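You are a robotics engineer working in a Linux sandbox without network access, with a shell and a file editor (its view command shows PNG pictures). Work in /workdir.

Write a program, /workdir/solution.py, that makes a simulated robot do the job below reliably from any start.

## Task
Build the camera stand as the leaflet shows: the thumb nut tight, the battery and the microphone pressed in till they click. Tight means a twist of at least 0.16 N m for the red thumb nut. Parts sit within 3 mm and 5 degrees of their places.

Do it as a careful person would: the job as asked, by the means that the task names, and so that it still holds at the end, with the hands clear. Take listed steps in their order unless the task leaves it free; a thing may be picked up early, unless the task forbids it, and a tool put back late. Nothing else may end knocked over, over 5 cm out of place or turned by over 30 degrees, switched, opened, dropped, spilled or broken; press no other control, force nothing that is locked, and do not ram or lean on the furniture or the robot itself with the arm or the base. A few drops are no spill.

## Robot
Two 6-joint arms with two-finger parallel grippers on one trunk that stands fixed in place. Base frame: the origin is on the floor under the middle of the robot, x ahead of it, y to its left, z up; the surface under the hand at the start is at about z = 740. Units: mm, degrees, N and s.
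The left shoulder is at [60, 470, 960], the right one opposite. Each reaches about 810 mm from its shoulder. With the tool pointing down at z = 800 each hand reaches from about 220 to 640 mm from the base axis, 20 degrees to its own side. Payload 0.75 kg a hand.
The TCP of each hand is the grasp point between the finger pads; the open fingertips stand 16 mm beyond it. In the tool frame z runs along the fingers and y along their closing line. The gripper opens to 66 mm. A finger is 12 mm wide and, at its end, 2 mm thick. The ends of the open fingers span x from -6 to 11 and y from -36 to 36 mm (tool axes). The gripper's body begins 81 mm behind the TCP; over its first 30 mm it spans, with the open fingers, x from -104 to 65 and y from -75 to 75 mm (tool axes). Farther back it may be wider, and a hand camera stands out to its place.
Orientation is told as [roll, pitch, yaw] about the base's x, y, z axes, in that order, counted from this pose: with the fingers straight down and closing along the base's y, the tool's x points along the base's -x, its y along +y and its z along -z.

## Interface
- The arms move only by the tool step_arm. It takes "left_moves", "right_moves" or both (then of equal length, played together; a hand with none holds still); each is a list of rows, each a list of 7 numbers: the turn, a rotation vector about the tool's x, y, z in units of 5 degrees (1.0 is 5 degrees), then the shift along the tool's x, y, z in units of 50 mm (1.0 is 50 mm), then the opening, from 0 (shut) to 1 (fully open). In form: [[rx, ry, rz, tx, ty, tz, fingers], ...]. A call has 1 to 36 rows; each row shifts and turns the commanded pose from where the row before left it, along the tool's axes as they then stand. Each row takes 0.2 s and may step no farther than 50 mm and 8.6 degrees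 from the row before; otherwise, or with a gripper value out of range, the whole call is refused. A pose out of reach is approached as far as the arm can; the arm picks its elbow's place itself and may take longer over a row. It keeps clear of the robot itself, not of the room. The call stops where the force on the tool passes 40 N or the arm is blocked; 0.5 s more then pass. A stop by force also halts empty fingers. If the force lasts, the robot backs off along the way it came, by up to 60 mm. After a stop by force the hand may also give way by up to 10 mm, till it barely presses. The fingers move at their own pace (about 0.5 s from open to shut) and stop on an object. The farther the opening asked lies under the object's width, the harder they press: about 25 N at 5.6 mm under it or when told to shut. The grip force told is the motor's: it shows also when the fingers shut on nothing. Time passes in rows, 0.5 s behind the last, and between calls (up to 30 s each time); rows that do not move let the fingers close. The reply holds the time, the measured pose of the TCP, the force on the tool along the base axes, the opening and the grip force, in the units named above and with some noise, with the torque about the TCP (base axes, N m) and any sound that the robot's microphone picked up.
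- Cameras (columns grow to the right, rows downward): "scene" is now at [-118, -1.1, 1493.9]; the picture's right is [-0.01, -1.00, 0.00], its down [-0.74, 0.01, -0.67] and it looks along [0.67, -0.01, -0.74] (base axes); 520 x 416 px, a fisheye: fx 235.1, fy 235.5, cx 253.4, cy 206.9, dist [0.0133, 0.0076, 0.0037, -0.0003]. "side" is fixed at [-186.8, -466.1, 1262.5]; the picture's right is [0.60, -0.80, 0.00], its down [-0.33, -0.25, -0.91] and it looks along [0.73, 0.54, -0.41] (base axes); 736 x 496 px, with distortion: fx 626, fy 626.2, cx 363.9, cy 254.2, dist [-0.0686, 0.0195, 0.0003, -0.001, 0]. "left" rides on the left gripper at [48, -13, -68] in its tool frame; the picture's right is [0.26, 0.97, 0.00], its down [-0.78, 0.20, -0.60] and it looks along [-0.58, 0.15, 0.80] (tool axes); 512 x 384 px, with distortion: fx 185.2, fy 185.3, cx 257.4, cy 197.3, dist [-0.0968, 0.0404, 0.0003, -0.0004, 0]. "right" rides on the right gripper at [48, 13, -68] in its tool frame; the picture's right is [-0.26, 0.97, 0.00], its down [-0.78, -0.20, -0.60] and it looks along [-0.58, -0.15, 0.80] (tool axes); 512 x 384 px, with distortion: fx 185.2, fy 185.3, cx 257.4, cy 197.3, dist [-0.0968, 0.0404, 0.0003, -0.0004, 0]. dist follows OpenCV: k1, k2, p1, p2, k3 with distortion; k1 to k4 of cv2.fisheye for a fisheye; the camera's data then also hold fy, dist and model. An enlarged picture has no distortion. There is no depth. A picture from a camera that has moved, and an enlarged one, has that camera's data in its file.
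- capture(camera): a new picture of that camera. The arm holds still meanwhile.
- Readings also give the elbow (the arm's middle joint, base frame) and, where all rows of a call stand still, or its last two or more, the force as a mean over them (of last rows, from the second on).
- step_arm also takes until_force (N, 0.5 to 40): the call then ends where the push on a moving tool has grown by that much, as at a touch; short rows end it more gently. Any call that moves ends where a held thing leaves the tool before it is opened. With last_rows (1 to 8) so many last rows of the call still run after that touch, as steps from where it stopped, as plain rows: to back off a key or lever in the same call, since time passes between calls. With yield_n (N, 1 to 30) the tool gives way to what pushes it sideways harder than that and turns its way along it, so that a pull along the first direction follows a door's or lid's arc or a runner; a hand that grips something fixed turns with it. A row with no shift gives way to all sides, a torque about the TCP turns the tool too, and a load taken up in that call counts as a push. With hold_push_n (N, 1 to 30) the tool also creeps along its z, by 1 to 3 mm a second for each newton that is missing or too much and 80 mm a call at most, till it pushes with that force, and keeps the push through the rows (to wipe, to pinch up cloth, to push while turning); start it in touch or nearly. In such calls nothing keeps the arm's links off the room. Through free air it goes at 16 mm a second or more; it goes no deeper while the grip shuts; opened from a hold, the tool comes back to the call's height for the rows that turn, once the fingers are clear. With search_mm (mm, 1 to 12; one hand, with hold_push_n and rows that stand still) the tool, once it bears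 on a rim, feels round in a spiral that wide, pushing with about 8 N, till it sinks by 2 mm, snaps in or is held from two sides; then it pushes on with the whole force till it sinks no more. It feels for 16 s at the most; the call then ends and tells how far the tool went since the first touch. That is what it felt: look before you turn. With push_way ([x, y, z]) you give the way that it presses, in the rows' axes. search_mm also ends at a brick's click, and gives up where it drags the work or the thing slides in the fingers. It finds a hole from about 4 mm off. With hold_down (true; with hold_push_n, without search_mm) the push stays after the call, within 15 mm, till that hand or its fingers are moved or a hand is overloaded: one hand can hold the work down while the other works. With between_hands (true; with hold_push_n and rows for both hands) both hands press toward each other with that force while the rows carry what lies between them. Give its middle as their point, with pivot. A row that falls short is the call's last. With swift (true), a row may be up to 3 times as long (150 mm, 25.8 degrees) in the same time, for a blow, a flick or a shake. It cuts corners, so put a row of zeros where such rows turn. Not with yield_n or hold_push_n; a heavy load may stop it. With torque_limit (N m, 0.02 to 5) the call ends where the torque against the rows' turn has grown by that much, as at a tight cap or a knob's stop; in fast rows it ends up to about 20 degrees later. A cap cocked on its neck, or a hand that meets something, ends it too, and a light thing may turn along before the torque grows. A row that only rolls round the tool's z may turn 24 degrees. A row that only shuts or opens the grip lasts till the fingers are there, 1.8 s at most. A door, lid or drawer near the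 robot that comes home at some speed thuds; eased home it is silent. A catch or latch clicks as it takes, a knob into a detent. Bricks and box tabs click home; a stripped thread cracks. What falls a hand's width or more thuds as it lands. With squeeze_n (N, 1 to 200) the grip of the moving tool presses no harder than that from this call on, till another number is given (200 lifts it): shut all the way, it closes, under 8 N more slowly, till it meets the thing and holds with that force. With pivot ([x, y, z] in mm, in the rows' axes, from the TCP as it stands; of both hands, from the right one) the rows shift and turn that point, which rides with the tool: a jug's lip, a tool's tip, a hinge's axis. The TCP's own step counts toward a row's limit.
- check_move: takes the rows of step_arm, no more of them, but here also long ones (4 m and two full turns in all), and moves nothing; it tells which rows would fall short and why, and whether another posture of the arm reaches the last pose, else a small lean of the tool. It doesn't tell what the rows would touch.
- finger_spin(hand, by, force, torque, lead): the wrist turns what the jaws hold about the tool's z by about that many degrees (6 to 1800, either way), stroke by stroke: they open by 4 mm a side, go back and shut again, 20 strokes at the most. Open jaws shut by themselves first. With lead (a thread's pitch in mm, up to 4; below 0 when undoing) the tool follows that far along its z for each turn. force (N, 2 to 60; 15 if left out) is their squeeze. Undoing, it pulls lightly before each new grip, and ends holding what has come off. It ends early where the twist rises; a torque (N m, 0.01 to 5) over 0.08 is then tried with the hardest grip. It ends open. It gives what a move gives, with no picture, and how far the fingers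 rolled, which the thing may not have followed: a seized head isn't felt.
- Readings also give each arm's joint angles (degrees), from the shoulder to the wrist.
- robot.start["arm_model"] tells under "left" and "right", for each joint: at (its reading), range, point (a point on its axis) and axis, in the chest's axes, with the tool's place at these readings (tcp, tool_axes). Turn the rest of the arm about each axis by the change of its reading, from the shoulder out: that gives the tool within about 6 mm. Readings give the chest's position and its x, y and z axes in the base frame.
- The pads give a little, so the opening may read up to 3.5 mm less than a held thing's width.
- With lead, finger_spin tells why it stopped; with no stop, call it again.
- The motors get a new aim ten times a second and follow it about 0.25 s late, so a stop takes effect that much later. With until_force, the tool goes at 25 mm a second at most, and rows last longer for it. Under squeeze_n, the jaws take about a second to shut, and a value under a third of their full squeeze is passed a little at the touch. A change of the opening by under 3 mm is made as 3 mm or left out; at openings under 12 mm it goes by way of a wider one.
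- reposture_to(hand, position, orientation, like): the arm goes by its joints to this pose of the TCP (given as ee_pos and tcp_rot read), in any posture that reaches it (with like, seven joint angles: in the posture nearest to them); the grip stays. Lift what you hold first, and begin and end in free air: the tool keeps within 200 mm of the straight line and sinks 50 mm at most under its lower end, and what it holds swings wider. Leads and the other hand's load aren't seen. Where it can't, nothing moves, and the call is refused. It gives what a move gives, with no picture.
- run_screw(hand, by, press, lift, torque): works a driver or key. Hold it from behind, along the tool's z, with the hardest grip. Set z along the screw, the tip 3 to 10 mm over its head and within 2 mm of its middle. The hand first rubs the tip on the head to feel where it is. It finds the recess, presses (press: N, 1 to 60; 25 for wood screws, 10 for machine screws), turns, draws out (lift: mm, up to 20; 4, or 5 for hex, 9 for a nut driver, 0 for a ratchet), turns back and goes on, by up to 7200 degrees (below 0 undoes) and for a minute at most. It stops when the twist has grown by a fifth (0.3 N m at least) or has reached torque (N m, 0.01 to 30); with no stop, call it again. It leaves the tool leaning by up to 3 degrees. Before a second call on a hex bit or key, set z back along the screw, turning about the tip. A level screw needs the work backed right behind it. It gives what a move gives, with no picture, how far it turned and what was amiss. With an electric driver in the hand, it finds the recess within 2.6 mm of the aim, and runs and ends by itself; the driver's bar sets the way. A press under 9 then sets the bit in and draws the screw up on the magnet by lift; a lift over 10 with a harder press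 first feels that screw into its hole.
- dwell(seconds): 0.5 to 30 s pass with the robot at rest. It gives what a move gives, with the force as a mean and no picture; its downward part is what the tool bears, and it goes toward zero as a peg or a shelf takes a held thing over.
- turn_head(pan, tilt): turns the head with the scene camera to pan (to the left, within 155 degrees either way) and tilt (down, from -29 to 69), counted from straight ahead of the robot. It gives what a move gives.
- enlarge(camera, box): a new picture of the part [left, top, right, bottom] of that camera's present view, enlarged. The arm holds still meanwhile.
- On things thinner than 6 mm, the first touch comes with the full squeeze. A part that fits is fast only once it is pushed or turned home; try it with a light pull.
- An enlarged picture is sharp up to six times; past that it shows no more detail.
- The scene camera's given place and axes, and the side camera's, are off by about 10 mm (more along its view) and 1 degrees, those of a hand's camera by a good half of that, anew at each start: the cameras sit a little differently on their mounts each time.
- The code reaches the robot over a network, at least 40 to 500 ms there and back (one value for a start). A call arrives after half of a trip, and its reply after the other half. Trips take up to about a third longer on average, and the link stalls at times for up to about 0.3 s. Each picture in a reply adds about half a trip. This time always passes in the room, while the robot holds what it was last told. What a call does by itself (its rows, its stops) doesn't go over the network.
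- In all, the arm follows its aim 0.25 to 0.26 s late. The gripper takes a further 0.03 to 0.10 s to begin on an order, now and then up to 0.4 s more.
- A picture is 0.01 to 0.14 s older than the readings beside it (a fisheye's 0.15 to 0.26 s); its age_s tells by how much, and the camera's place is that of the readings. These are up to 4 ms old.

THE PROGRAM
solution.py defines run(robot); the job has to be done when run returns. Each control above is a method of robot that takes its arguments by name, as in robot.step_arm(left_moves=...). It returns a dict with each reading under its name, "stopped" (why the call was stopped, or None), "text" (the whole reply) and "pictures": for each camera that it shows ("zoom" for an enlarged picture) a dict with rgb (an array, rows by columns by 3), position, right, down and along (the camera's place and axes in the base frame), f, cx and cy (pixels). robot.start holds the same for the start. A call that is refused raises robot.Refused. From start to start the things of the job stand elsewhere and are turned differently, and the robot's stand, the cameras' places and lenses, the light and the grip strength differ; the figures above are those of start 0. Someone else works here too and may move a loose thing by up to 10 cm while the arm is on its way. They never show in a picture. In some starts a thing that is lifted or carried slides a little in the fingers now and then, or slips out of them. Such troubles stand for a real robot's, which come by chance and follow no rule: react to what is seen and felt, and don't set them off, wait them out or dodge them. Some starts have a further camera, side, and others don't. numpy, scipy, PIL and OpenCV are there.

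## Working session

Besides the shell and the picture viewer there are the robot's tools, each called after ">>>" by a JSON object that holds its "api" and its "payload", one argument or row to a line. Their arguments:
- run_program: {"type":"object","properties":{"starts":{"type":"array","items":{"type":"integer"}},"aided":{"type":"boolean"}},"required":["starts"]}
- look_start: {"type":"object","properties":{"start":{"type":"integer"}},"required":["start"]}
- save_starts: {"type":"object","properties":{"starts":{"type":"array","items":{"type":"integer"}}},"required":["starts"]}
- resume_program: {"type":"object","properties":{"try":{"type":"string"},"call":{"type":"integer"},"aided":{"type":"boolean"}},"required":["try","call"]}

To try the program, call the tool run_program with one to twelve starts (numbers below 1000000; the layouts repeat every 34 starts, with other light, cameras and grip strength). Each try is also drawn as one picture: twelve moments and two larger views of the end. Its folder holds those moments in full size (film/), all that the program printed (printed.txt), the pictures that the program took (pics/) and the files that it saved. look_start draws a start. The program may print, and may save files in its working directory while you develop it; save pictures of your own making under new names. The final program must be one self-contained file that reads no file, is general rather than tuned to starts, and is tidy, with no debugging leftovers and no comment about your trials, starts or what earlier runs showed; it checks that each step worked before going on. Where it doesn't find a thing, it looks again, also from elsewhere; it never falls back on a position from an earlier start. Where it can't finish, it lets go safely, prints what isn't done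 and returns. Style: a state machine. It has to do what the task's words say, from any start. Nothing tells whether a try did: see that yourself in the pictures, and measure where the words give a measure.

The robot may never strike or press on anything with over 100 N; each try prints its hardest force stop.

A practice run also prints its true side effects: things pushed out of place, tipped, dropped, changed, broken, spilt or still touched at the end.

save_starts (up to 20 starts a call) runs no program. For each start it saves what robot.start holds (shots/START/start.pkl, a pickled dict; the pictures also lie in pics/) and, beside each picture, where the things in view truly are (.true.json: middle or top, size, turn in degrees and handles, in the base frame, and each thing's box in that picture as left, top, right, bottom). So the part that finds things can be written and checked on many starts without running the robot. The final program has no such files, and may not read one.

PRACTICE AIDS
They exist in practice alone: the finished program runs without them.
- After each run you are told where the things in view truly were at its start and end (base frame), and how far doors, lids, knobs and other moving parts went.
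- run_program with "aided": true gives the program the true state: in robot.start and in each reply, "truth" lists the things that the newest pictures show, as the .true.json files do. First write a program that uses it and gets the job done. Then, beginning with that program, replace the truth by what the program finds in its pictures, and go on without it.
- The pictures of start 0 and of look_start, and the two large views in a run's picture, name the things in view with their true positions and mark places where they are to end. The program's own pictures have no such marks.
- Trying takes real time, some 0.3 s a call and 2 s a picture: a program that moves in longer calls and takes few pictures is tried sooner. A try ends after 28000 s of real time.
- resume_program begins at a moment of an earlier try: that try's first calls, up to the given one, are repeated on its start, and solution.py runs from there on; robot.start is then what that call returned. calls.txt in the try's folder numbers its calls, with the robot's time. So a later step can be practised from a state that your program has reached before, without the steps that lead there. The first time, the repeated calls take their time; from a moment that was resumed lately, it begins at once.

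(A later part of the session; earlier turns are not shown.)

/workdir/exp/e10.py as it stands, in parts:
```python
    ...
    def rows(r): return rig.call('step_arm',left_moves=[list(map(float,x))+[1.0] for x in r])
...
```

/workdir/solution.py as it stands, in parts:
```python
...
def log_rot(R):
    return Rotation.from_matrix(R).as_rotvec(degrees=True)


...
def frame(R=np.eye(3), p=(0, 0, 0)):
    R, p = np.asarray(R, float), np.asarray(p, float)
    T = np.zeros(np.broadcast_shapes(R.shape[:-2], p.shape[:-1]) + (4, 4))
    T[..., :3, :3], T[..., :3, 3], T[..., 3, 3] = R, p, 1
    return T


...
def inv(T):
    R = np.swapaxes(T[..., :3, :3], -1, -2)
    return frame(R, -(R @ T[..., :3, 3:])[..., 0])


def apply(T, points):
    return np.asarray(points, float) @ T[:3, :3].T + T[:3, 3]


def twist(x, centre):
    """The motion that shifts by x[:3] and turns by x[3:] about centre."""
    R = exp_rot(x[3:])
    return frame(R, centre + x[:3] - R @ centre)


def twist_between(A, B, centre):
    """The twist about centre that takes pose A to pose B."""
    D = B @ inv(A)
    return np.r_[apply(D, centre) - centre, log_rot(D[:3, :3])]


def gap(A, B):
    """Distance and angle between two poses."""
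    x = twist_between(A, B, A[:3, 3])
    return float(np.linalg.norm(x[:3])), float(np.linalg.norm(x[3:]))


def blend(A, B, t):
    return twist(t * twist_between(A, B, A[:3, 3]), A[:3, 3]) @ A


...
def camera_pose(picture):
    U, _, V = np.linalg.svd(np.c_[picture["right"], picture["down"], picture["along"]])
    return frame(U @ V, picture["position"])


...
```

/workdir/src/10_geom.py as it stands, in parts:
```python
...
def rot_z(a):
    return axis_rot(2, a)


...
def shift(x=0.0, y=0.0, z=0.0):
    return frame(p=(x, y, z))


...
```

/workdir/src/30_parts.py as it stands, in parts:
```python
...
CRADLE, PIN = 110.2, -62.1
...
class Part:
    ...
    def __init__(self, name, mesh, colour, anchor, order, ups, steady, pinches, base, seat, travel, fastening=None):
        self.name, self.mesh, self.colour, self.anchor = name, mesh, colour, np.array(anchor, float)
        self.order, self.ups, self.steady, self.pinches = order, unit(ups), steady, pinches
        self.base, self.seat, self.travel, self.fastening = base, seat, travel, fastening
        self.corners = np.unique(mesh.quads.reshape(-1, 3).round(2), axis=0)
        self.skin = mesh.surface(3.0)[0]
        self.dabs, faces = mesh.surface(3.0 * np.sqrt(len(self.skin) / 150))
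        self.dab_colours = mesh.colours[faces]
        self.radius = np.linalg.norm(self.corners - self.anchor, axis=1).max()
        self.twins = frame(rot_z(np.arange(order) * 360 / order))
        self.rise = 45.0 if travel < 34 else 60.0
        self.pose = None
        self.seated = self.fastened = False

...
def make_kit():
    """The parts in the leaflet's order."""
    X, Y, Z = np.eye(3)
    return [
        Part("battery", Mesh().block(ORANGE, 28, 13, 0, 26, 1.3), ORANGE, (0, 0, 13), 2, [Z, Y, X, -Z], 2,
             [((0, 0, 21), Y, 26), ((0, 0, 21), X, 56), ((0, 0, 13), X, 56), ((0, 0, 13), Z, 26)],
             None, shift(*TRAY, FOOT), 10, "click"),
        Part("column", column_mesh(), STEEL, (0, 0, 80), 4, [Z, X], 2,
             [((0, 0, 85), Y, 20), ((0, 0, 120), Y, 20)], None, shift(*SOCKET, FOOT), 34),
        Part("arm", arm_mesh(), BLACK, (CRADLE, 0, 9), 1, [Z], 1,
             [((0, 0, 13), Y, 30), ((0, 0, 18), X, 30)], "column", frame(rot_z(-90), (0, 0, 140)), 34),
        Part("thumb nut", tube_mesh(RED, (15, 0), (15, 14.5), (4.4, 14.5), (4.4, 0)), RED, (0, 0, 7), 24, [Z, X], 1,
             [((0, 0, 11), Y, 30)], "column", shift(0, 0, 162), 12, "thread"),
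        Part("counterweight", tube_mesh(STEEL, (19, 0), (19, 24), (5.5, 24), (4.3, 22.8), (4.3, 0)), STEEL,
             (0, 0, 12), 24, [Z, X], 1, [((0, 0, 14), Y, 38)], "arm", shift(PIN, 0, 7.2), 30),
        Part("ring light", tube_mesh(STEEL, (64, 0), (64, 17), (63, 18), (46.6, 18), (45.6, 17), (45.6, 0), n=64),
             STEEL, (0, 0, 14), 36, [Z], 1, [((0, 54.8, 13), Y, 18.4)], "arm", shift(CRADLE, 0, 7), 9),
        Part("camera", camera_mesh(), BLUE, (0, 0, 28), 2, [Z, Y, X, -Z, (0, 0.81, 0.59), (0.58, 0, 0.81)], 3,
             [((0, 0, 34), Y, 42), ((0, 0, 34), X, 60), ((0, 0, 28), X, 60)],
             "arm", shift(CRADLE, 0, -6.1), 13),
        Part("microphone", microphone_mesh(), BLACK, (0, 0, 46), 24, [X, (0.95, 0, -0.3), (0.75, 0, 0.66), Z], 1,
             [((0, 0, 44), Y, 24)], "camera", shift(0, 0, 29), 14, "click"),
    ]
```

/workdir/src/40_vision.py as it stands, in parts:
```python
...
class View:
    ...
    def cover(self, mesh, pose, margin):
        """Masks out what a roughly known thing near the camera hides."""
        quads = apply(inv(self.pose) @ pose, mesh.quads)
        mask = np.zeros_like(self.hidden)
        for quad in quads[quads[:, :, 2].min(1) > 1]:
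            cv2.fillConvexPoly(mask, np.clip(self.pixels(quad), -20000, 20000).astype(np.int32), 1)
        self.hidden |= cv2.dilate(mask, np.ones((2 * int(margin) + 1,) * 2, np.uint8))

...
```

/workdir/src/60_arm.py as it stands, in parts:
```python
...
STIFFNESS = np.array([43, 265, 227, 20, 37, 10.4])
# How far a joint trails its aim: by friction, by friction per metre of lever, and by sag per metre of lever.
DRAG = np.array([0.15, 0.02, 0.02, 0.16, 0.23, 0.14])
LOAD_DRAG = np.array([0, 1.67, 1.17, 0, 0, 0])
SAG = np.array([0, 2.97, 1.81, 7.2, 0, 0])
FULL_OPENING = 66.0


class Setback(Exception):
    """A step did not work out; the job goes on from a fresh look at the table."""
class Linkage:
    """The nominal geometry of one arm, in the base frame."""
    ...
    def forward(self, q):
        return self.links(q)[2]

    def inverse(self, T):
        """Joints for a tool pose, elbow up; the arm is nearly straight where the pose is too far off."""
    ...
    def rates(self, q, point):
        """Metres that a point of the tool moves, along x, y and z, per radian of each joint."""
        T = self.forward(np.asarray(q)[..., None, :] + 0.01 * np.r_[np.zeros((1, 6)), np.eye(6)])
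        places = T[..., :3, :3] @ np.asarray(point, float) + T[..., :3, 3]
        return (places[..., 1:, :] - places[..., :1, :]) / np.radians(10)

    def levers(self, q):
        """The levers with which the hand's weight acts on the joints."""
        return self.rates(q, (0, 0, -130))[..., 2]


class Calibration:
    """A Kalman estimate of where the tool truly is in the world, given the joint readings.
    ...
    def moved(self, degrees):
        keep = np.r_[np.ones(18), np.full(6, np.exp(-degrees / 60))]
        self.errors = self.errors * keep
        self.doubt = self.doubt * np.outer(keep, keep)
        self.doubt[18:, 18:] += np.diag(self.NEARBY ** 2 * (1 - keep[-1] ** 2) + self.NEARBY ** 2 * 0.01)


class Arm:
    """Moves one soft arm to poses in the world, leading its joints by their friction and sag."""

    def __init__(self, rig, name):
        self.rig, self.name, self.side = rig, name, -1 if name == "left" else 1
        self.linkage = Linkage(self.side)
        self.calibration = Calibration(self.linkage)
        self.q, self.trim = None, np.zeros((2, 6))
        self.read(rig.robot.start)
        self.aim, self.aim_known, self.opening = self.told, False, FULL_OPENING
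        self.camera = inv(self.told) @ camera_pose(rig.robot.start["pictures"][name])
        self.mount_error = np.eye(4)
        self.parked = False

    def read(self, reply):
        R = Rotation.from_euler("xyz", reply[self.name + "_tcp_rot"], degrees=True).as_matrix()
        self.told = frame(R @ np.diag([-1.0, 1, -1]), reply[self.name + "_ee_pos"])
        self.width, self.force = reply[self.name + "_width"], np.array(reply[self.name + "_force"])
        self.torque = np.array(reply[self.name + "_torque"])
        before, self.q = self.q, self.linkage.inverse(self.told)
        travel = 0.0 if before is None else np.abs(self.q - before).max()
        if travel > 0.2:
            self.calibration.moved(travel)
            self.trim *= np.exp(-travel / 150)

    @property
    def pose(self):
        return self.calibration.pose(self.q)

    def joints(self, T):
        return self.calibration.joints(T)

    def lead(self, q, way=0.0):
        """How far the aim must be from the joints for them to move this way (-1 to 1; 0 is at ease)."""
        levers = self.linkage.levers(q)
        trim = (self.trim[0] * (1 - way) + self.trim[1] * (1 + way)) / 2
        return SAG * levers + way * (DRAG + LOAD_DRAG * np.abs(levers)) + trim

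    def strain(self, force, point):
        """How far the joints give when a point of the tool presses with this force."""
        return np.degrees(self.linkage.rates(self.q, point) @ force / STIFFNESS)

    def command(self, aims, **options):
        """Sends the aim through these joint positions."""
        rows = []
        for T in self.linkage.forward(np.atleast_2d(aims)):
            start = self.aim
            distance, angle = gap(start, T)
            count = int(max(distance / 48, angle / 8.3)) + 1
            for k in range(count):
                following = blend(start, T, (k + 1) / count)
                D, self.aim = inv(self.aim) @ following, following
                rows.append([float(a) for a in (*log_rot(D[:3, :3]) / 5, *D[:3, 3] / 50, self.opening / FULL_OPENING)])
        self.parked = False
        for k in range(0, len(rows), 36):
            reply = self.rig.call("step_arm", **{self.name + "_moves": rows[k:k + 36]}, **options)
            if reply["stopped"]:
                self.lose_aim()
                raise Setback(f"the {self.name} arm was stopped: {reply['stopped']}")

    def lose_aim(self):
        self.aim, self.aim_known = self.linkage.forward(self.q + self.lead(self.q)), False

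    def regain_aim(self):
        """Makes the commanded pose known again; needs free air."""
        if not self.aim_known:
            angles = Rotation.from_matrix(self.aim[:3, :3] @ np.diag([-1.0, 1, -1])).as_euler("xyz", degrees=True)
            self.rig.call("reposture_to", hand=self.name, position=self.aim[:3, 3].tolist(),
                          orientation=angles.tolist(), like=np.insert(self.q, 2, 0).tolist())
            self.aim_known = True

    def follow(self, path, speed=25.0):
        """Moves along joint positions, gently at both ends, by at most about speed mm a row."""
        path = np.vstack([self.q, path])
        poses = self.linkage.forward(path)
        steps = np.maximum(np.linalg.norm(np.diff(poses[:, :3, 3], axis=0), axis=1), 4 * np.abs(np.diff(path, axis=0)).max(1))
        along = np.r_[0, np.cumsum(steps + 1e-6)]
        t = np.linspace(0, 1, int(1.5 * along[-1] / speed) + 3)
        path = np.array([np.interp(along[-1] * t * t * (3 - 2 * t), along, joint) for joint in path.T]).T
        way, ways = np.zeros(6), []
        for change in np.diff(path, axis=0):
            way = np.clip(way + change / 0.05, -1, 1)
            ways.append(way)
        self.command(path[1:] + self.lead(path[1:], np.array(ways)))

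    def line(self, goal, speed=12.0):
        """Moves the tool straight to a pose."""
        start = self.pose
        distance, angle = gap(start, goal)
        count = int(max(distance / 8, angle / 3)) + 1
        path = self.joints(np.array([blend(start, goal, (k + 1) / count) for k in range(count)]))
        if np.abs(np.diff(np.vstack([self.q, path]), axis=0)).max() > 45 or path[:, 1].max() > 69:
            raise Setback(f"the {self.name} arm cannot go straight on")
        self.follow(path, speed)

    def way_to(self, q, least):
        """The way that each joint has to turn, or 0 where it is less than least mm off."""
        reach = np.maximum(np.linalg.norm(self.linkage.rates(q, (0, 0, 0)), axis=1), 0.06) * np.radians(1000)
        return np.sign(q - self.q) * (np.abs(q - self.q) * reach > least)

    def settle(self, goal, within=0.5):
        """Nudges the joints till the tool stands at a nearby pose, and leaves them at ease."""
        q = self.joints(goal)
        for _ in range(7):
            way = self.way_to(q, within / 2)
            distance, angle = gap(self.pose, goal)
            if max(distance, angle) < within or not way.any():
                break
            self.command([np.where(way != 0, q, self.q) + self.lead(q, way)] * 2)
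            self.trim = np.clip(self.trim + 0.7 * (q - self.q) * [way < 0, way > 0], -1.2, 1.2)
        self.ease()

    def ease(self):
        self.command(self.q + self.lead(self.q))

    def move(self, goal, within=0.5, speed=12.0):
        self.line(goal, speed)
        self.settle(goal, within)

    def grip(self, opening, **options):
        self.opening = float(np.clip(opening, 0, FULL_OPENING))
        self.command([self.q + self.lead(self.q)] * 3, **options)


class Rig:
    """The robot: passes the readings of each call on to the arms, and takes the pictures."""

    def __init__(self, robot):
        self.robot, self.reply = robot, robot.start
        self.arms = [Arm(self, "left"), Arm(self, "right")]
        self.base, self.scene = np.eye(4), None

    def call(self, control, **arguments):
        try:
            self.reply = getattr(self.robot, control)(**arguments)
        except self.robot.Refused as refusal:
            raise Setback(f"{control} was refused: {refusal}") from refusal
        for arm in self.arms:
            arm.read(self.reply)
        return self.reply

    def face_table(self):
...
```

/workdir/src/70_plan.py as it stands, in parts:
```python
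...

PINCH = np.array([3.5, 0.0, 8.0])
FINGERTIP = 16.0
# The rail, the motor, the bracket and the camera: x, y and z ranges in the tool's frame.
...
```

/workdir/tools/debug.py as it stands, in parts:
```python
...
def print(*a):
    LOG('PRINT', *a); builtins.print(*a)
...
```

```bash
cd /workdir
python3 - <<'E'
import re
s=open('src/60_arm.py').read()
s=s.replace('''DRAG = np.array([0.15, 0.02, 0.02, 0.16, 0.23, 0.14])
LOAD_DRAG = np.array([0, 1.67, 1.17, 0, 0, 0])
SAG = np.array([0, 2.97, 1.81, 7.2, 0, 0])
''','''DRAG = np.array([0.11, 0.02, 0.02, 0.06, 0.1, 0.07])
LOAD_DRAG = np.array([0, 1.5, 0.85, 0, 0, 0])
SAG = np.array([0, 2.6, 1.6, 7.2, 0.8, 0])
# How exactly a joint makes a small step, and the errors of a pose that weigh alike.
STEP_SCATTER = np.array([0.09, 0.2, 0.12])
TOLERANCE = np.array([0.4, 0.4, 1.0, 0.55, 0.55, 0.55])
# The motors ignore turns of the tool below about half a degree, so every other row rolls by this much.
FLICK = np.array([0, 0, 0, 0, 0, 0.8])
''')
a=s.index('class Arm:'); b=s.index('class Rig:')
s=s[:a]+'''class Arm:
    """Moves one soft arm to poses in the world, leading its joints by their friction and sag."""

    def __init__(self, rig, name):
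        self.rig, self.name, self.side = rig, name, -1 if name == "left" else 1
        self.linkage = Linkage(self.side)
        self.calibration = Calibration(self.linkage)
        self.q, self.trim = None, np.zeros(6)
        self.read(rig.robot.start)
        self.lose_aim()
        self.opening = FULL_OPENING
        self.camera = inv(self.told) @ camera_pose(rig.robot.start["pictures"][name])
        self.mount_error = np.eye(4)
        self.parked = False

    def read(self, reply):
        R = Rotation.from_euler("xyz", reply[self.name + "_tcp_rot"], degrees=True).as_matrix()
        self.told = frame(R @ np.diag([-1.0, 1, -1]), reply[self.name + "_ee_pos"])
        self.width, self.force = reply[self.name + "_width"], np.array(reply[self.name + "_force"])
        self.torque = np.array(reply[self.name + "_torque"])
        before, self.q = self.q, self.linkage.inverse(self.told)
        travel = 0.0 if before is None else np.abs(self.q - before).max()
        if travel > 0.5:
            self.calibration.moved(travel)
            self.trim *= np.exp(-travel / 150)

    @property
    def pose(self):
        return self.calibration.pose(self.q)

    def joints(self, T):
        return self.calibration.joints(T)

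    def jacobian(self, point):
        """The twist about a point of the tool per degree of each joint."""
        poses = self.calibration.pose(self.q + 0.01 * np.r_[np.zeros((1, 6)), np.eye(6)])
        return np.array([twist_between(poses[0], T, apply(poses[0], point)) for T in poses[1:]]).T * 100

    def drag(self, q):
        return DRAG + LOAD_DRAG * np.abs(self.linkage.levers(q))

    def at_ease(self, q):
        """The aim that holds the joints at q, with their friction idle."""
        return q + SAG * self.linkage.levers(q) + self.trim

    def strain(self, force, point):
        """How far the joints give when a point of the tool presses with this force."""
        return np.degrees(self.linkage.rates(self.q, point) @ force / STIFFNESS)

    def command(self, aims, **options):
        """Sends the aim through these joint positions."""
        aims = np.array(aims)
        self.rest, rows = aims[-1], []
        for T in self.linkage.forward(aims + np.outer(np.arange(len(aims))[::-1] % 2, FLICK)):
            start = self.aim
            distance, angle = gap(start, T)
            count = int(max(distance / 48, angle / 8.3)) + 1
            for k in range(count):
                following = blend(start, T, (k + 1) / count)
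                D, self.aim = inv(self.aim) @ following, following
                rows.append([float(a) for a in (*log_rot(D[:3, :3]) / 5, *D[:3, 3] / 50, self.opening / FULL_OPENING)])
        self.parked = False
        for k in range(0, len(rows), 36):
            reply = self.rig.call("step_arm", **{self.name + "_moves": rows[k:k + 36]}, **options)
            if reply["stopped"]:
                self.lose_aim()
                raise Setback(f"the {self.name} arm was stopped: {reply['stopped']}")

    def lose_aim(self):
        self.rest = self.at_ease(self.q)
        self.aim, self.aim_known = self.linkage.forward(self.rest), False

    def regain_aim(self):
        """Makes the commanded pose known again; needs free air."""
        if not self.aim_known:
            angles = Rotation.from_matrix(self.aim[:3, :3] @ np.diag([-1.0, 1, -1])).as_euler("xyz", degrees=True)
            self.rig.call("reposture_to", hand=self.name, position=self.aim[:3, 3].tolist(),
                          orientation=angles.tolist(), like=np.insert(self.q, 2, 0).tolist())
            self.aim_known = True

    def follow(self, path, speed=25.0):
        """Moves along joint positions, gently at both ends, by at most about speed mm a row."""
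        path = np.vstack([self.q, path])
        places = self.linkage.forward(path)[:, :3, 3]
        steps = np.maximum(np.linalg.norm(np.diff(places, axis=0), axis=1), 4 * np.abs(np.diff(path, axis=0)).max(1))
        along = np.r_[0, np.cumsum(steps + 1e-6)]
        t = np.linspace(0, 1, int(1.5 * along[-1] / speed) + 3)
        path = np.array([np.interp(along[-1] * t * t * (3 - 2 * t), along, joint) for joint in path.T]).T
        way, ways = np.zeros(6), []
        for change in np.diff(path, axis=0):
            way = np.clip(way + change / 0.05, -1, 1)
            ways.append(way)
        path, ways = np.r_[path[1:], path[[-1, -1, -1]]], np.r_[ways, [way, 0 * way, 0 * way]]
        self.command(self.at_ease(path) + ways * self.drag(path))

    def line(self, goal, speed=12.0):
        """Moves the tool straight to a pose."""
        start = self.pose
        distance, angle = gap(start, goal)
        count = int(max(distance / 8, angle / 3)) + 1
        path = self.joints(np.array([blend(start, goal, (k + 1) / count) for k in range(count)]))
        if np.abs(np.diff(np.vstack([self.q, path]), axis=0)).max() > 45 or path[:, 1].max() > 69:
            raise Setback(f"the {self.name} arm cannot go straight on")
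        self.follow(path, speed)

    def error(self, goal, point):
        return twist_between(self.pose, goal, apply(self.pose, point))

    def correction(self, error, point):
        """The joint step that best makes up for an error; it spares the coarse joints where it can."""
        J, wanted, steps = self.jacobian(point) / TOLERANCE[:, None], error / TOLERANCE, []
        for coarse in itertools.product((0, 1), repeat=3):
            step = np.linalg.lstsq(J * np.r_[coarse, 1, 1, 1], wanted, rcond=1e-3)[0] * np.r_[coarse, 1, 1, 1]
            steps.append((np.sum((wanted - J @ step) ** 2) + np.sum((J[:, :3] * STEP_SCATTER * coarse) ** 2), step))
        return min(steps, key=lambda entry: entry[0])[1]

    def nudge(self, step):
        """Turns the joints by a small step: their aim overshoots by their friction and comes back."""
        rest = self.rest + step
        self.command([rest + np.clip(step / 0.05, -1, 1) * self.drag(self.q)] * 2 + [rest] * 2)

    def settle(self, goal, point=PINCH, slack=1.0):
        """Nudges the joints till a point of the tool, in free air, stands as it would at a nearby pose."""
        for _ in range(8):
            error = self.error(goal, point)
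            if np.all(np.abs(error) < slack * TOLERANCE * [1, 1, 1.5, 1.3, 1.3, 1.3]):
                break
            self.nudge(0.8 * self.correction(error, point))
        self.trim = np.clip(self.trim + self.rest - self.at_ease(self.q), -1, 1)

    def move(self, goal, point=PINCH, slack=1.0):
        if np.any(np.abs(self.error(goal, point)) > 3):
            self.line(goal)
        self.settle(goal, point, slack)

    def ease(self):
        self.command([self.at_ease(self.q)] * 2)

    def grip(self, opening, **options):
        self.opening = float(np.clip(opening, 0, FULL_OPENING))
        self.command([self.rest] * 4, **options)


'''+s[b:]
s=s.replace("FULL_OPENING = 66.0\n","FULL_OPENING = 66.0\nPINCH = np.array([3.5, 0.0, 8.0])\n")
open('src/60_arm.py','w').write(s)
s=open('src/70_plan.py').read()
s=s.replace("PINCH = np.array([3.5, 0.0, 8.0])\n","")
open('src/70_plan.py','w').write(s)
E
cat > exp/e14.py <<'E'
np.set_printoptions(precision=2, suppress=True, linewidth=200)
def run(robot):
    rig=Rig(robot); out=open('log.txt','w'); rng=np.random.default_rng(1); n=[0]; c=rig.call
    def call(*a,**k): n[0]+=1; return c(*a,**k)
    rig.call=call
    for a in rig.arms: a.regain_aim(); a.follow(np.linspace(a.q,[-45.0, -26, 115, 0, 88, 0],30),35)
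    for a,q in ((rig.arms[0],[45.,30,62,-15,65,45]),(rig.arms[1],[20.,0,100,10,60,-20]),(rig.arms[1],[40.,20,85,-40,35,50])):
        q=np.array(q); a.follow(np.linspace(a.q,q,20)); L=a.linkage; E=[]; N=[]; E0=[]; DE=[]
        for k in range(6):
            T=L.forward(q)@twist(rng.uniform(-1,1,6)*[10,10,10,2,2,2],np.zeros(3))
            a.line(T); E0.append(a.error(T,PINCH)); m=n[0]; a.settle(T); N.append(n[0]-m); E.append(a.error(T,PINCH))
            if k%2:
                z=[]
                for i in range(8):
                    e=a.error(T,PINCH); z.append(e[2]); DE.append(e); e=e*0.7; e[2]=-1.6
                    a.nudge(a.correction(e,PINCH))
                print('   z',np.diff(z),file=out)
        rms=lambda x:np.sqrt(np.mean(np.square(x),0))
        print(a.name,'line',rms(E0),'settled',rms(E),N,'descent',rms(DE),'trim',a.trim,file=out,flush=True)
        a.follow(np.linspace(a.q,[-45.0, -26, 115, 0, 88, 0],30),35)
    out.close()
E
cat src/[0-7]*.py exp/e14.py > solution.py; grep -n "arm\b" runs/014_start0/log.txt | head -20
```

```text
24:  94.2   70   find arm 0.74 [-52.  234.3   9.5] t0.2 y0
67: 219.7  184     ! step_arm None ['heard: snap']
75: 241.7  209   weigh#0 arm 0.73 [-51.9 234.4   9.6] t0.2 y0 moved 0.1 0.1
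113: 327.1  287   weigh#0 arm 0.73 [-52.1 234.5   9.7] t0.3 y0 moved 0.3 0.1
119: 327.1  289 == plan arm call 124
121: 327.1  289 == reach arm call 124
123: 344.2  300   weigh#36 arm 0.50 [-51.5 234.8   8.3] t0.4 y-0 moved 1.4 0.6
126: 355.3  307   weigh#38 arm 0.36 [-52.1 235.2  10. ] t0.1 y-0 moved 1.9 0.5
128: 360.3  309 == grasp arm call 135
129: 365.3  314 == carry arm call 137
130: 386.8  335   fit#39 hand[-0.   0.5  0.6  0.2  0.5 -0.3] stand[ 1.2  0.1  0.3 -0.1 -0.4 -0.1] scene[ 0.1 -0.1  0.3 -0.   0.1  0. ] grip[ 1.2 -0.8  0.2 -0.4 -0.3  0.2] base[ 0.4  0.   0.1 -0.1 -0.4 -0.1] brd 0.74/3976 batt 0.75/283 colu 0.36/499 arm 0.72/5867
132: 386.8  335 == fit arm call 141
134: 401.4  348   fit#40 hand[ 0.1  0.2 -0.1 -0.   0.  -0.1] stand[ 1.1  0.4 -0.3 -0.1  0.2 -0.1] scene[-0.4 -0.1  0.5 -0.   0.1 -0. ] grip[ 0.3  0.1 -0.1  0.2 -0.   0.1] base[ 0.4  0.1 -0.1 -0.1  0.2 -0.1] brd 0.72/4209 batt 0.70/380 colu 0.41/508 arm 0.73/5885
137: 415.5  361   fit#41 hand[ 0.3 -0.1 -0.2 -0.   0.  -0. ] stand[ 0.3  0.9  0.  -0.3  0.1  0.2] scene[ 0.1  0.   0.5 -0.   0.1  0. ] grip[-0.3 -0.  -0.3 -0.1 -0.1 -0. ] base[ 0.1  0.3  0.  -0.3  0.1  0.2] brd 0.74/4336 batt 0.69/390 colu 0.38/498 arm 0.72/5851
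140: 429.6  374   fit#42 stand[ 0.4 -0.2 -0.   0.1  0.1  0.3] scene[ 0.4  0.3  0.4 -0.   0.1  0. ] grip[ 0.3 -0.2  0.6  0.1  0.1  0. ] base[ 0.1 -0.1 -0.   0.1  0.1  0.3] brd 0.72/4286 batt 0.70/371 colu 0.36/499 arm 0.73/5909
170: 470.1  405 == fasten arm call 202
173: 474.4  415   fit#43 hand[ 0.2 -0.1 -0.   0.2  0.1 -0. ] stand[ 0.1  0.1 -0.8  0.  -0.2 -0.1] scene[-0.3  0.1  0.7 -0.1  0.1 -0. ] grip[-0.2  0.4 -0.2  0.1 -0.1  0.1] base[ 0.   0.  -0.3  0.  -0.2 -0.1] brd 0.72/5135 batt 0.67/400 colu 0.50/698 arm 0.71/5434
175: 481.4  419 == survey arm call 207
182: 493.0  430 END {'battery': '[ -5.8 107.4  20.3] t0.5 y1', 'column': '[-3.4 44.1 49.3] t2.4 y0', 'arm': '[  0.4  48.1 182.2] t2.4 y-90', 'thumb nut': '[ 178.5 -196.7    0.6] t3.0 y1', 'counterweight': '[-112.4 -269.5    9.2] t0.8 y-1', 'ring light': '[  38.5 -247.2    9.2] t0.2 y1', 'camera': '[-183.3   -0.8    0. ] t0.4 y144', 'microphone': '[ 57.9 -99.3  21.7] t91.0 y-17'} base [518.34  29.4  748.32]
```

>>> {"api": "run_program", "payload": {
  "starts": [1,6]
}}

```text
start 1: the program ran to its end; ended at 306 s after 156 calls; force stops 0; side effects: none; picture: runs/020_start1/film.png
truly, at the start (base frame, mm): square column middle [598.0, 472.0, 836.0], turned -90.0 degrees; black arm middle [521.0, 345.0, 767.0], turned 0.0 degrees; steel counterweight middle [356.0, -323.0, 752.0], turned 2.0 degrees; ring light middle [632.0, -235.0, 758.0], turned -24.0 degrees; blue camera middle [652.0, 162.0, 770.0], turned -68.0 degrees; orange battery middle [522.0, 555.0, 753.0], turned -157.0 degrees; red thumb nut middle [345.0, -257.0, 747.0], turned -40.0 degrees; microphone middle [419.0, -187.0, 761.0], turned -177.0 degrees; steel foot middle [518.0, 113.0, 771.0], turned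 -90.0 degrees; project board middle [523.0, 110.0, 759.0], turned -90.0 degrees
truly, at the end (base frame, mm): square column middle [598.0, 472.0, 836.0], turned -90.0 degrees; black arm middle [521.0, 345.0, 767.0], turned 0.0 degrees; steel counterweight middle [356.0, -323.0, 752.0], turned 2.0 degrees; ring light middle [632.0, -235.0, 758.0], turned -24.0 degrees; blue camera middle [652.0, 162.0, 770.0], turned -68.0 degrees; orange battery middle [522.0, 555.0, 753.0], turned -157.0 degrees; red thumb nut middle [345.0, -257.0, 747.0], turned -40.0 degrees; microphone middle [419.0, -187.0, 761.0], turned -177.0 degrees

start 6: the program ran to its end; ended at 293 s after 170 calls; force stops 0; side effects: none; picture: runs/020_start6/film.png
truly, at the start (base frame, mm): square column middle [598.0, 322.0, 836.0], turned -90.0 degrees; black arm middle [521.0, 195.0, 767.0], turned 0.0 degrees; steel counterweight middle [408.0, -445.0, 758.0], turned 135.0 degrees; ring light middle [585.0, -265.0, 758.0], turned -90.0 degrees; blue camera middle [377.0, -295.0, 770.0], turned 58.0 degrees; orange battery middle [530.0, 313.0, 762.0], turned 77.0 degrees; red thumb nut middle [357.0, -81.0, 747.0], turned 101.0 degrees; microphone middle [418.0, -378.0, 761.0], turned -24.0 degrees; steel foot middle [518.0, -37.0, 771.0], turned -90.0 degrees; project board middle [523.0, -40.0, 759.0], turned -90.0 degrees
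truly, at the end (base frame, mm): square column middle [598.0, 322.0, 836.0], turned -90.0 degrees; black arm middle [521.0, 195.0, 767.0], turned 0.0 degrees; steel counterweight middle [408.0, -445.0, 758.0], turned 135.0 degrees; ring light middle [585.0, -265.0, 758.0], turned -90.0 degrees; blue camera middle [377.0, -295.0, 770.0], turned 58.0 degrees; orange battery middle [530.0, 313.0, 762.0], turned 77.0 degrees; red thumb nut middle [357.0, -81.0, 747.0], turned 101.0 degrees; microphone middle [418.0, -378.0, 761.0], turned -24.0 degrees
```

```bash
cd /workdir && cat runs/020_start*/log.txt
```

```text
   z [0.1 3.3 0.3 0.5 4.  3.2 0.3]
   z [ 0.3   1.7   1.5   3.51 -0.4  -0.81  0.2 ]
   z [ 3.9  -0.5   2.9   0.29  2.61 -0.71  0.31]
left line [1.3  1.15 1.55 0.19 0.25 0.22] settled [0.26 0.25 0.63 0.26 0.42 0.24] [6, 8, 3, 4, 1, 1] descent [0.51 0.41 6.16 0.23 0.49 0.24] trim [-0.17  0.25  0.2   0.07 -0.39 -0.32]
   z [0.3 0.5 1.1 0.4 1.7 2.  0.8]
   z [0.6 0.  0.4 1.6 0.2 3.6 0.4]
   z [1.6 1.4 0.  2.7 1.3 0.6 0.5]
right line [0.46 0.76 1.37 0.11 0.17 0.18] settled [0.22 0.27 0.95 0.18 0.16 0.29] [1, 1, 1, 1, 1, 8] descent [0.62 0.42 4.54 0.26 0.3  0.22] trim [-0.14  0.35 -0.1   0.05  0.06 -0.45]
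   z [ 0.    0.41  1.87 -0.54  1.34  0.1  -0.11]
   z [ 0.41  0.45  0.51  0.01  0.   -0.1  -0.01]
   z [1.03 0.55 0.41 0.1  0.16 1.74 0.55]
right line [0.88 1.01 1.33 0.23 0.15 0.18] settled [0.24 0.18 0.61 0.16 0.19 0.28] [2, 6, 1, 1, 4, 4] descent [0.49 0.4  2.08 0.34 0.44 0.28] trim [-0.24  0.22 -0.15  0.4  -0.06 -0.65]
   z [ 1.6   0.9   0.6   0.6   1.9   0.7  -0.31]
   z [1.   1.9  0.79 0.5  1.3  2.3  0.3 ]
   z [ 0.91  3.3   0.1   2.1   2.5  -1.21  1.1 ]
left line [0.47 1.01 1.89 0.1  0.11 0.13] settled [0.33 0.34 1.3  0.31 0.17 0.12] [1, 7, 1, 6, 2, 8] descent [0.5  0.55 4.62 0.33 0.29 0.16] trim [ 0.02  0.31  0.25 -0.04 -0.15 -0.13]
   z [ 1.2  2.1 -0.1 -0.1  1.2  0.4  0.9]
   z [1.4  1.7  4.09 1.   0.4  0.3  0.6 ]
   z [1.8 1.3 0.2 0.2 0.6 0.7 0.2]
right line [0.87 0.57 1.51 0.18 0.19 0.23] settled [0.2  0.19 0.54 0.09 0.16 0.17] [1, 2, 5, 6, 6, 1] descent [0.4  0.5  4.72 0.14 0.22 0.18] trim [-0.11  0.19  0.22  0.17 -0.17 -0.58]
   z [ 0.06  1.03  2.38 -0.03  0.92 -0.54  1.12]
   z [-0.55  0.51  1.85  0.04 -0.09  0.72  1.78]
   z [-0.43  1.32  0.3   0.51  0.16  0.41  0.51]
right line [0.82 1.54 1.15 0.31 0.16 0.32] settled [0.25 0.23 0.88 0.2  0.37 0.24] [3, 5, 3, 3, 6, 2] descent [0.57 0.39 2.6  0.34 0.42 0.27] trim [-0.23  0.13  0.09  0.32 -0.17 -0.37]
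```

```bash
cd /workdir && ls runs/014_start0/o | tr '\n' ' '; python3 - <<'E'
import cv2,numpy as np,glob
f=sorted(glob.glob('/workdir/runs/014_start0/o/*'))
a=[cv2.imread(x) for x in f if x.split('/')[-1][:3] in('031','040')]
W=max(i.shape[1] for i in a)
cv2.imwrite('/tmp/a.png',np.vstack([np.pad(i,((0,0),(0,W-i.shape[1]),(0,0))) for i in a]))
E
```

```text
001_fit.jpg 002_fit.jpg 003_fit.jpg 004_fit.jpg 005_fit.jpg 006_fit.jpg 007_fit.jpg 008_fit.jpg 009_fit.jpg 010_fit.jpg 011_fit.jpg 012_fit.jpg 013_fit.jpg 014_fit.jpg 015_fit.jpg 016_fit.jpg 017_survey.jpg 018_fit.jpg 019_weigh.jpg 020_fit.jpg 021_weigh.jpg 022_fit.jpg 023_fit.jpg 024_fit.jpg 025_fit.jpg 026_survey.jpg 027_fit.jpg 028_weigh.jpg 029_fit.jpg 030_weigh.jpg 031_fit.jpg 032_fit.jpg 033_fit.jpg 034_survey.jpg 035_fit.jpg 036_weigh.jpg 037_fit.jpg 038_weigh.jpg 039_fit.jpg 040_fit.jpg 041_fit.jpg 042_fit.jpg 043_fit.jpg 044_survey.jpg 
```

View /tmp/a.png

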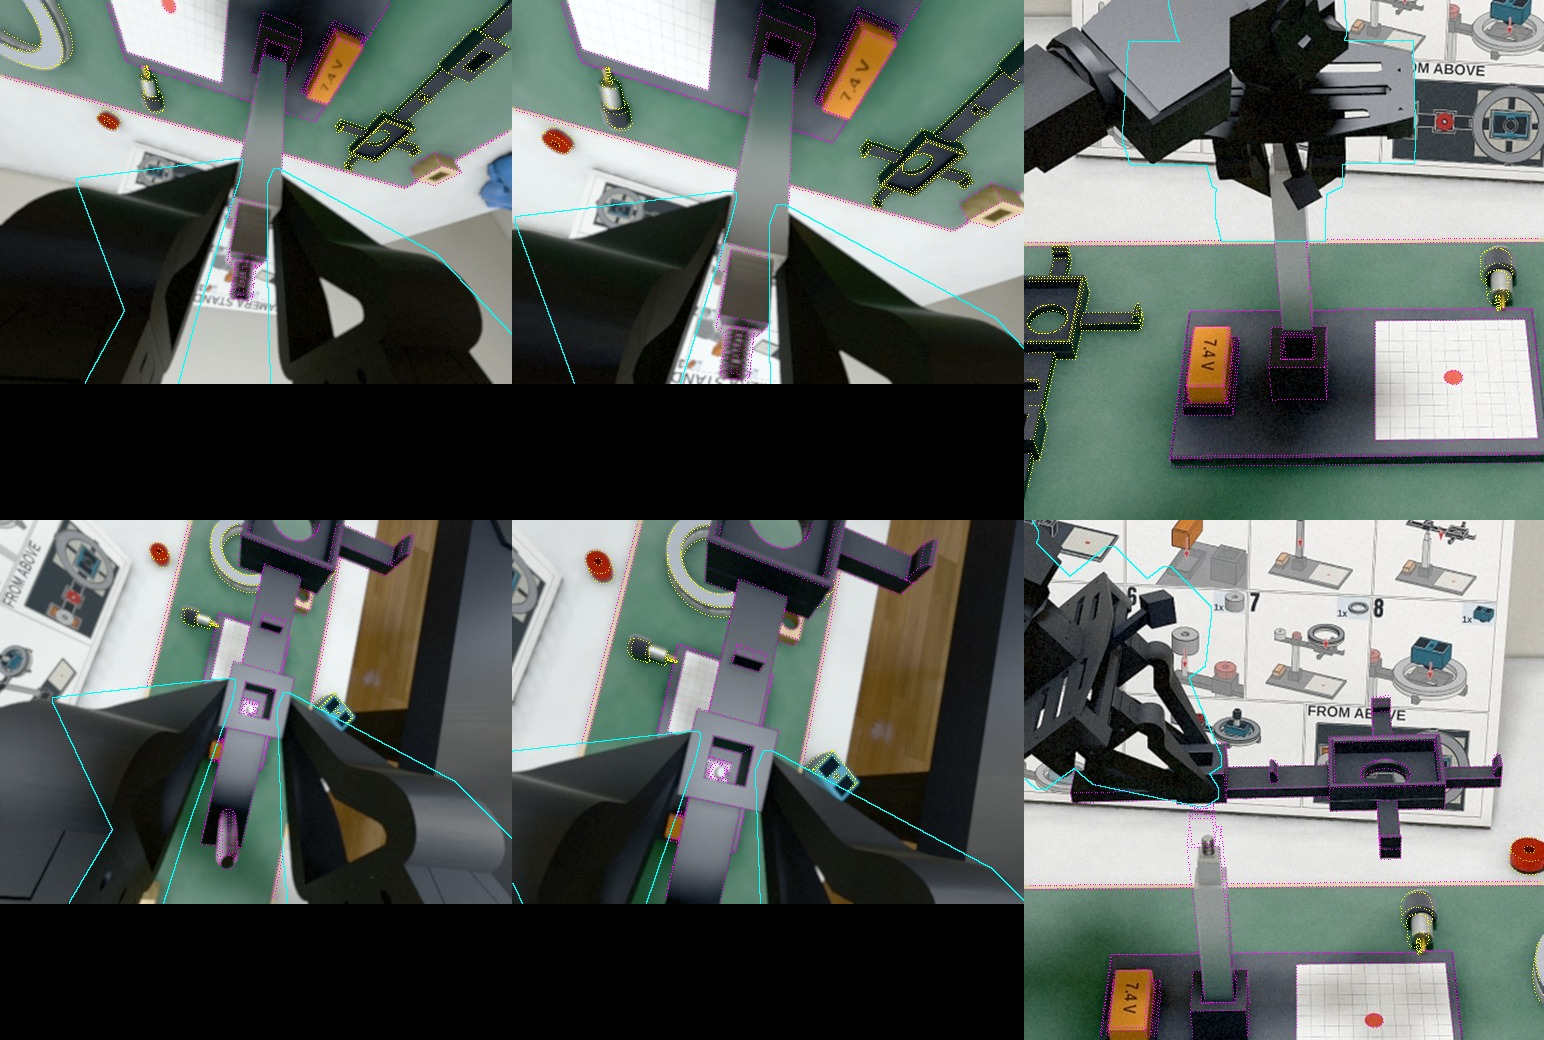

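```bash
cd /workdir && python3 - <<'E'
s=open('src/60_arm.py').read()
s=s.replace('''    def command(self, aims, **options):
        """Sends the aim through these joint positions."""
        aims = np.array(aims)
        self.rest, rows = aims[-1], []
        for T in self.linkage.forward(aims + np.outer(np.arange(len(aims))[::-1] % 2, FLICK)):
''','''    def command(self, aims, **options):
        """Sends the aim through these joint positions."""
        self.rest, rows = np.array(aims[-1]), []
        for T in self.linkage.forward(aims + np.outer(np.arange(len(aims))[::-1] % 2, FLICK)):
''')
s=s.replace('''    def ease(self):
''','''    def downward(self, point):
        """The joint step that lowers a point of the tool by a millimetre, and the lead that it takes."""
        step = np.linalg.lstsq(self.jacobian(point), [0, 0, -1, 0, 0, 0], rcond=1e-3)[0]
        return step, np.clip(step / 0.03, -1, 1) * self.drag(self.q)

    def steer(self, error, point):
        """The step of the wrist's joints that makes up for a sideways error."""
        weights = np.array([1, 1, 0, 0.5, 0.5, 1]) / TOLERANCE
        J = self.jacobian(point)[:, 3:] * weights[:, None]
        return np.r_[0, 0, 0, np.linalg.lstsq(J, error * weights, rcond=1e-3)[0]]

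    def ease(self):
''')
s=s.replace('''        self.robot, self.reply = robot, robot.start
''','''        self.robot, self.clicked = robot, False
''')
s=s.replace('''            self.reply = getattr(self.robot, control)(**arguments)
''','''            reply = getattr(self.robot, control)(**arguments)
''')
s=s.replace('''            arm.read(self.reply)
        return self.reply
''','''            arm.read(reply)
        heard = [line for line in reply["text"].splitlines() if line.startswith("heard")]
        self.clicked |= any(word in line for line in heard for word in ("snap", "click"))
        return reply
''')
open('src/60_arm.py','w').write(s)
s=open('src/40_vision.py').read()
s=s.replace("for quad in quads[quads[:, :, 2].min(1) > 1]:","for quad in quads[quads[:, :, 2].max(1) > 1]:")
open('src/40_vision.py','w').write(s)
s=open('src/30_parts.py').read()
s=s.replace('"column", frame(rot_z(-90), (0, 0, 140)), 34)','"column", frame(rot_z(-90), (0, 0, 140)), 22)')
s=s.replace('"arm", shift(CRADLE, 0, -6.1), 13)','"arm", shift(CRADLE, 0, -6.1), 10.3)')
s=s.replace("self.rise = 45.0 if travel < 34 else 60.0","self.rise = max(45.0, travel + 25)")
s=s.replace("self.seated = self.fastened = False","self.seated = False")
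open('src/30_parts.py','w').write(s)
E
ls runs/014_start0/pics | sed -n 1,200p | tr '\n' ' ' | cut -c1-900; cat runs/014_start0/pics/$(ls runs/014_start0/pics | grep json | sed -n 45p)
```

```text
000_left.json 000_left.png 000_right.json 000_right.png 000_scene.json 000_scene.png 000_side.json 000_side.png 008_scene.json 008_scene.png 009_zoom.json 009_zoom.png 010_zoom.json 010_zoom.png 011_zoom.json 011_zoom.png 012_zoom.json 012_zoom.png 016_zoom.json 016_zoom.png 017_zoom.json 017_zoom.png 021_zoom.json 021_zoom.png 022_zoom.json 022_zoom.png 026_zoom.json 026_zoom.png 027_zoom.json 027_zoom.png 036_zoom.json 036_zoom.png 037_zoom.json 037_zoom.png 041_zoom.json 041_zoom.png 042_zoom.json 042_zoom.png 046_zoom.json 046_zoom.png 047_zoom.json 047_zoom.png 052_zoom.json 052_zoom.png 053_zoom.json 053_zoom.png 054_zoom.json 054_zoom.png 058_zoom.json 058_zoom.png 059_zoom.json 059_zoom.png 068_zoom.json 068_zoom.png 069_zoom.json 069_zoom.png 080_zoom.json 080_zoom.png 081_zoom.json 081_zoom.png 082_zoom.json 082_zoom.png 093_zoom.json 093_zoom.png 094_zoom.json 094_zoom.png 095
{"position": [504.5, 354.5, 984.6], "right": [-0.2141, 0.9739, -0.0752], "down": [0.4639, 0.1692, 0.8696], "along": [0.8596, 0.1514, -0.488], "f": 232.6, "cx": 258.7, "cy": 263.3, "age_s": 0.023}
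```

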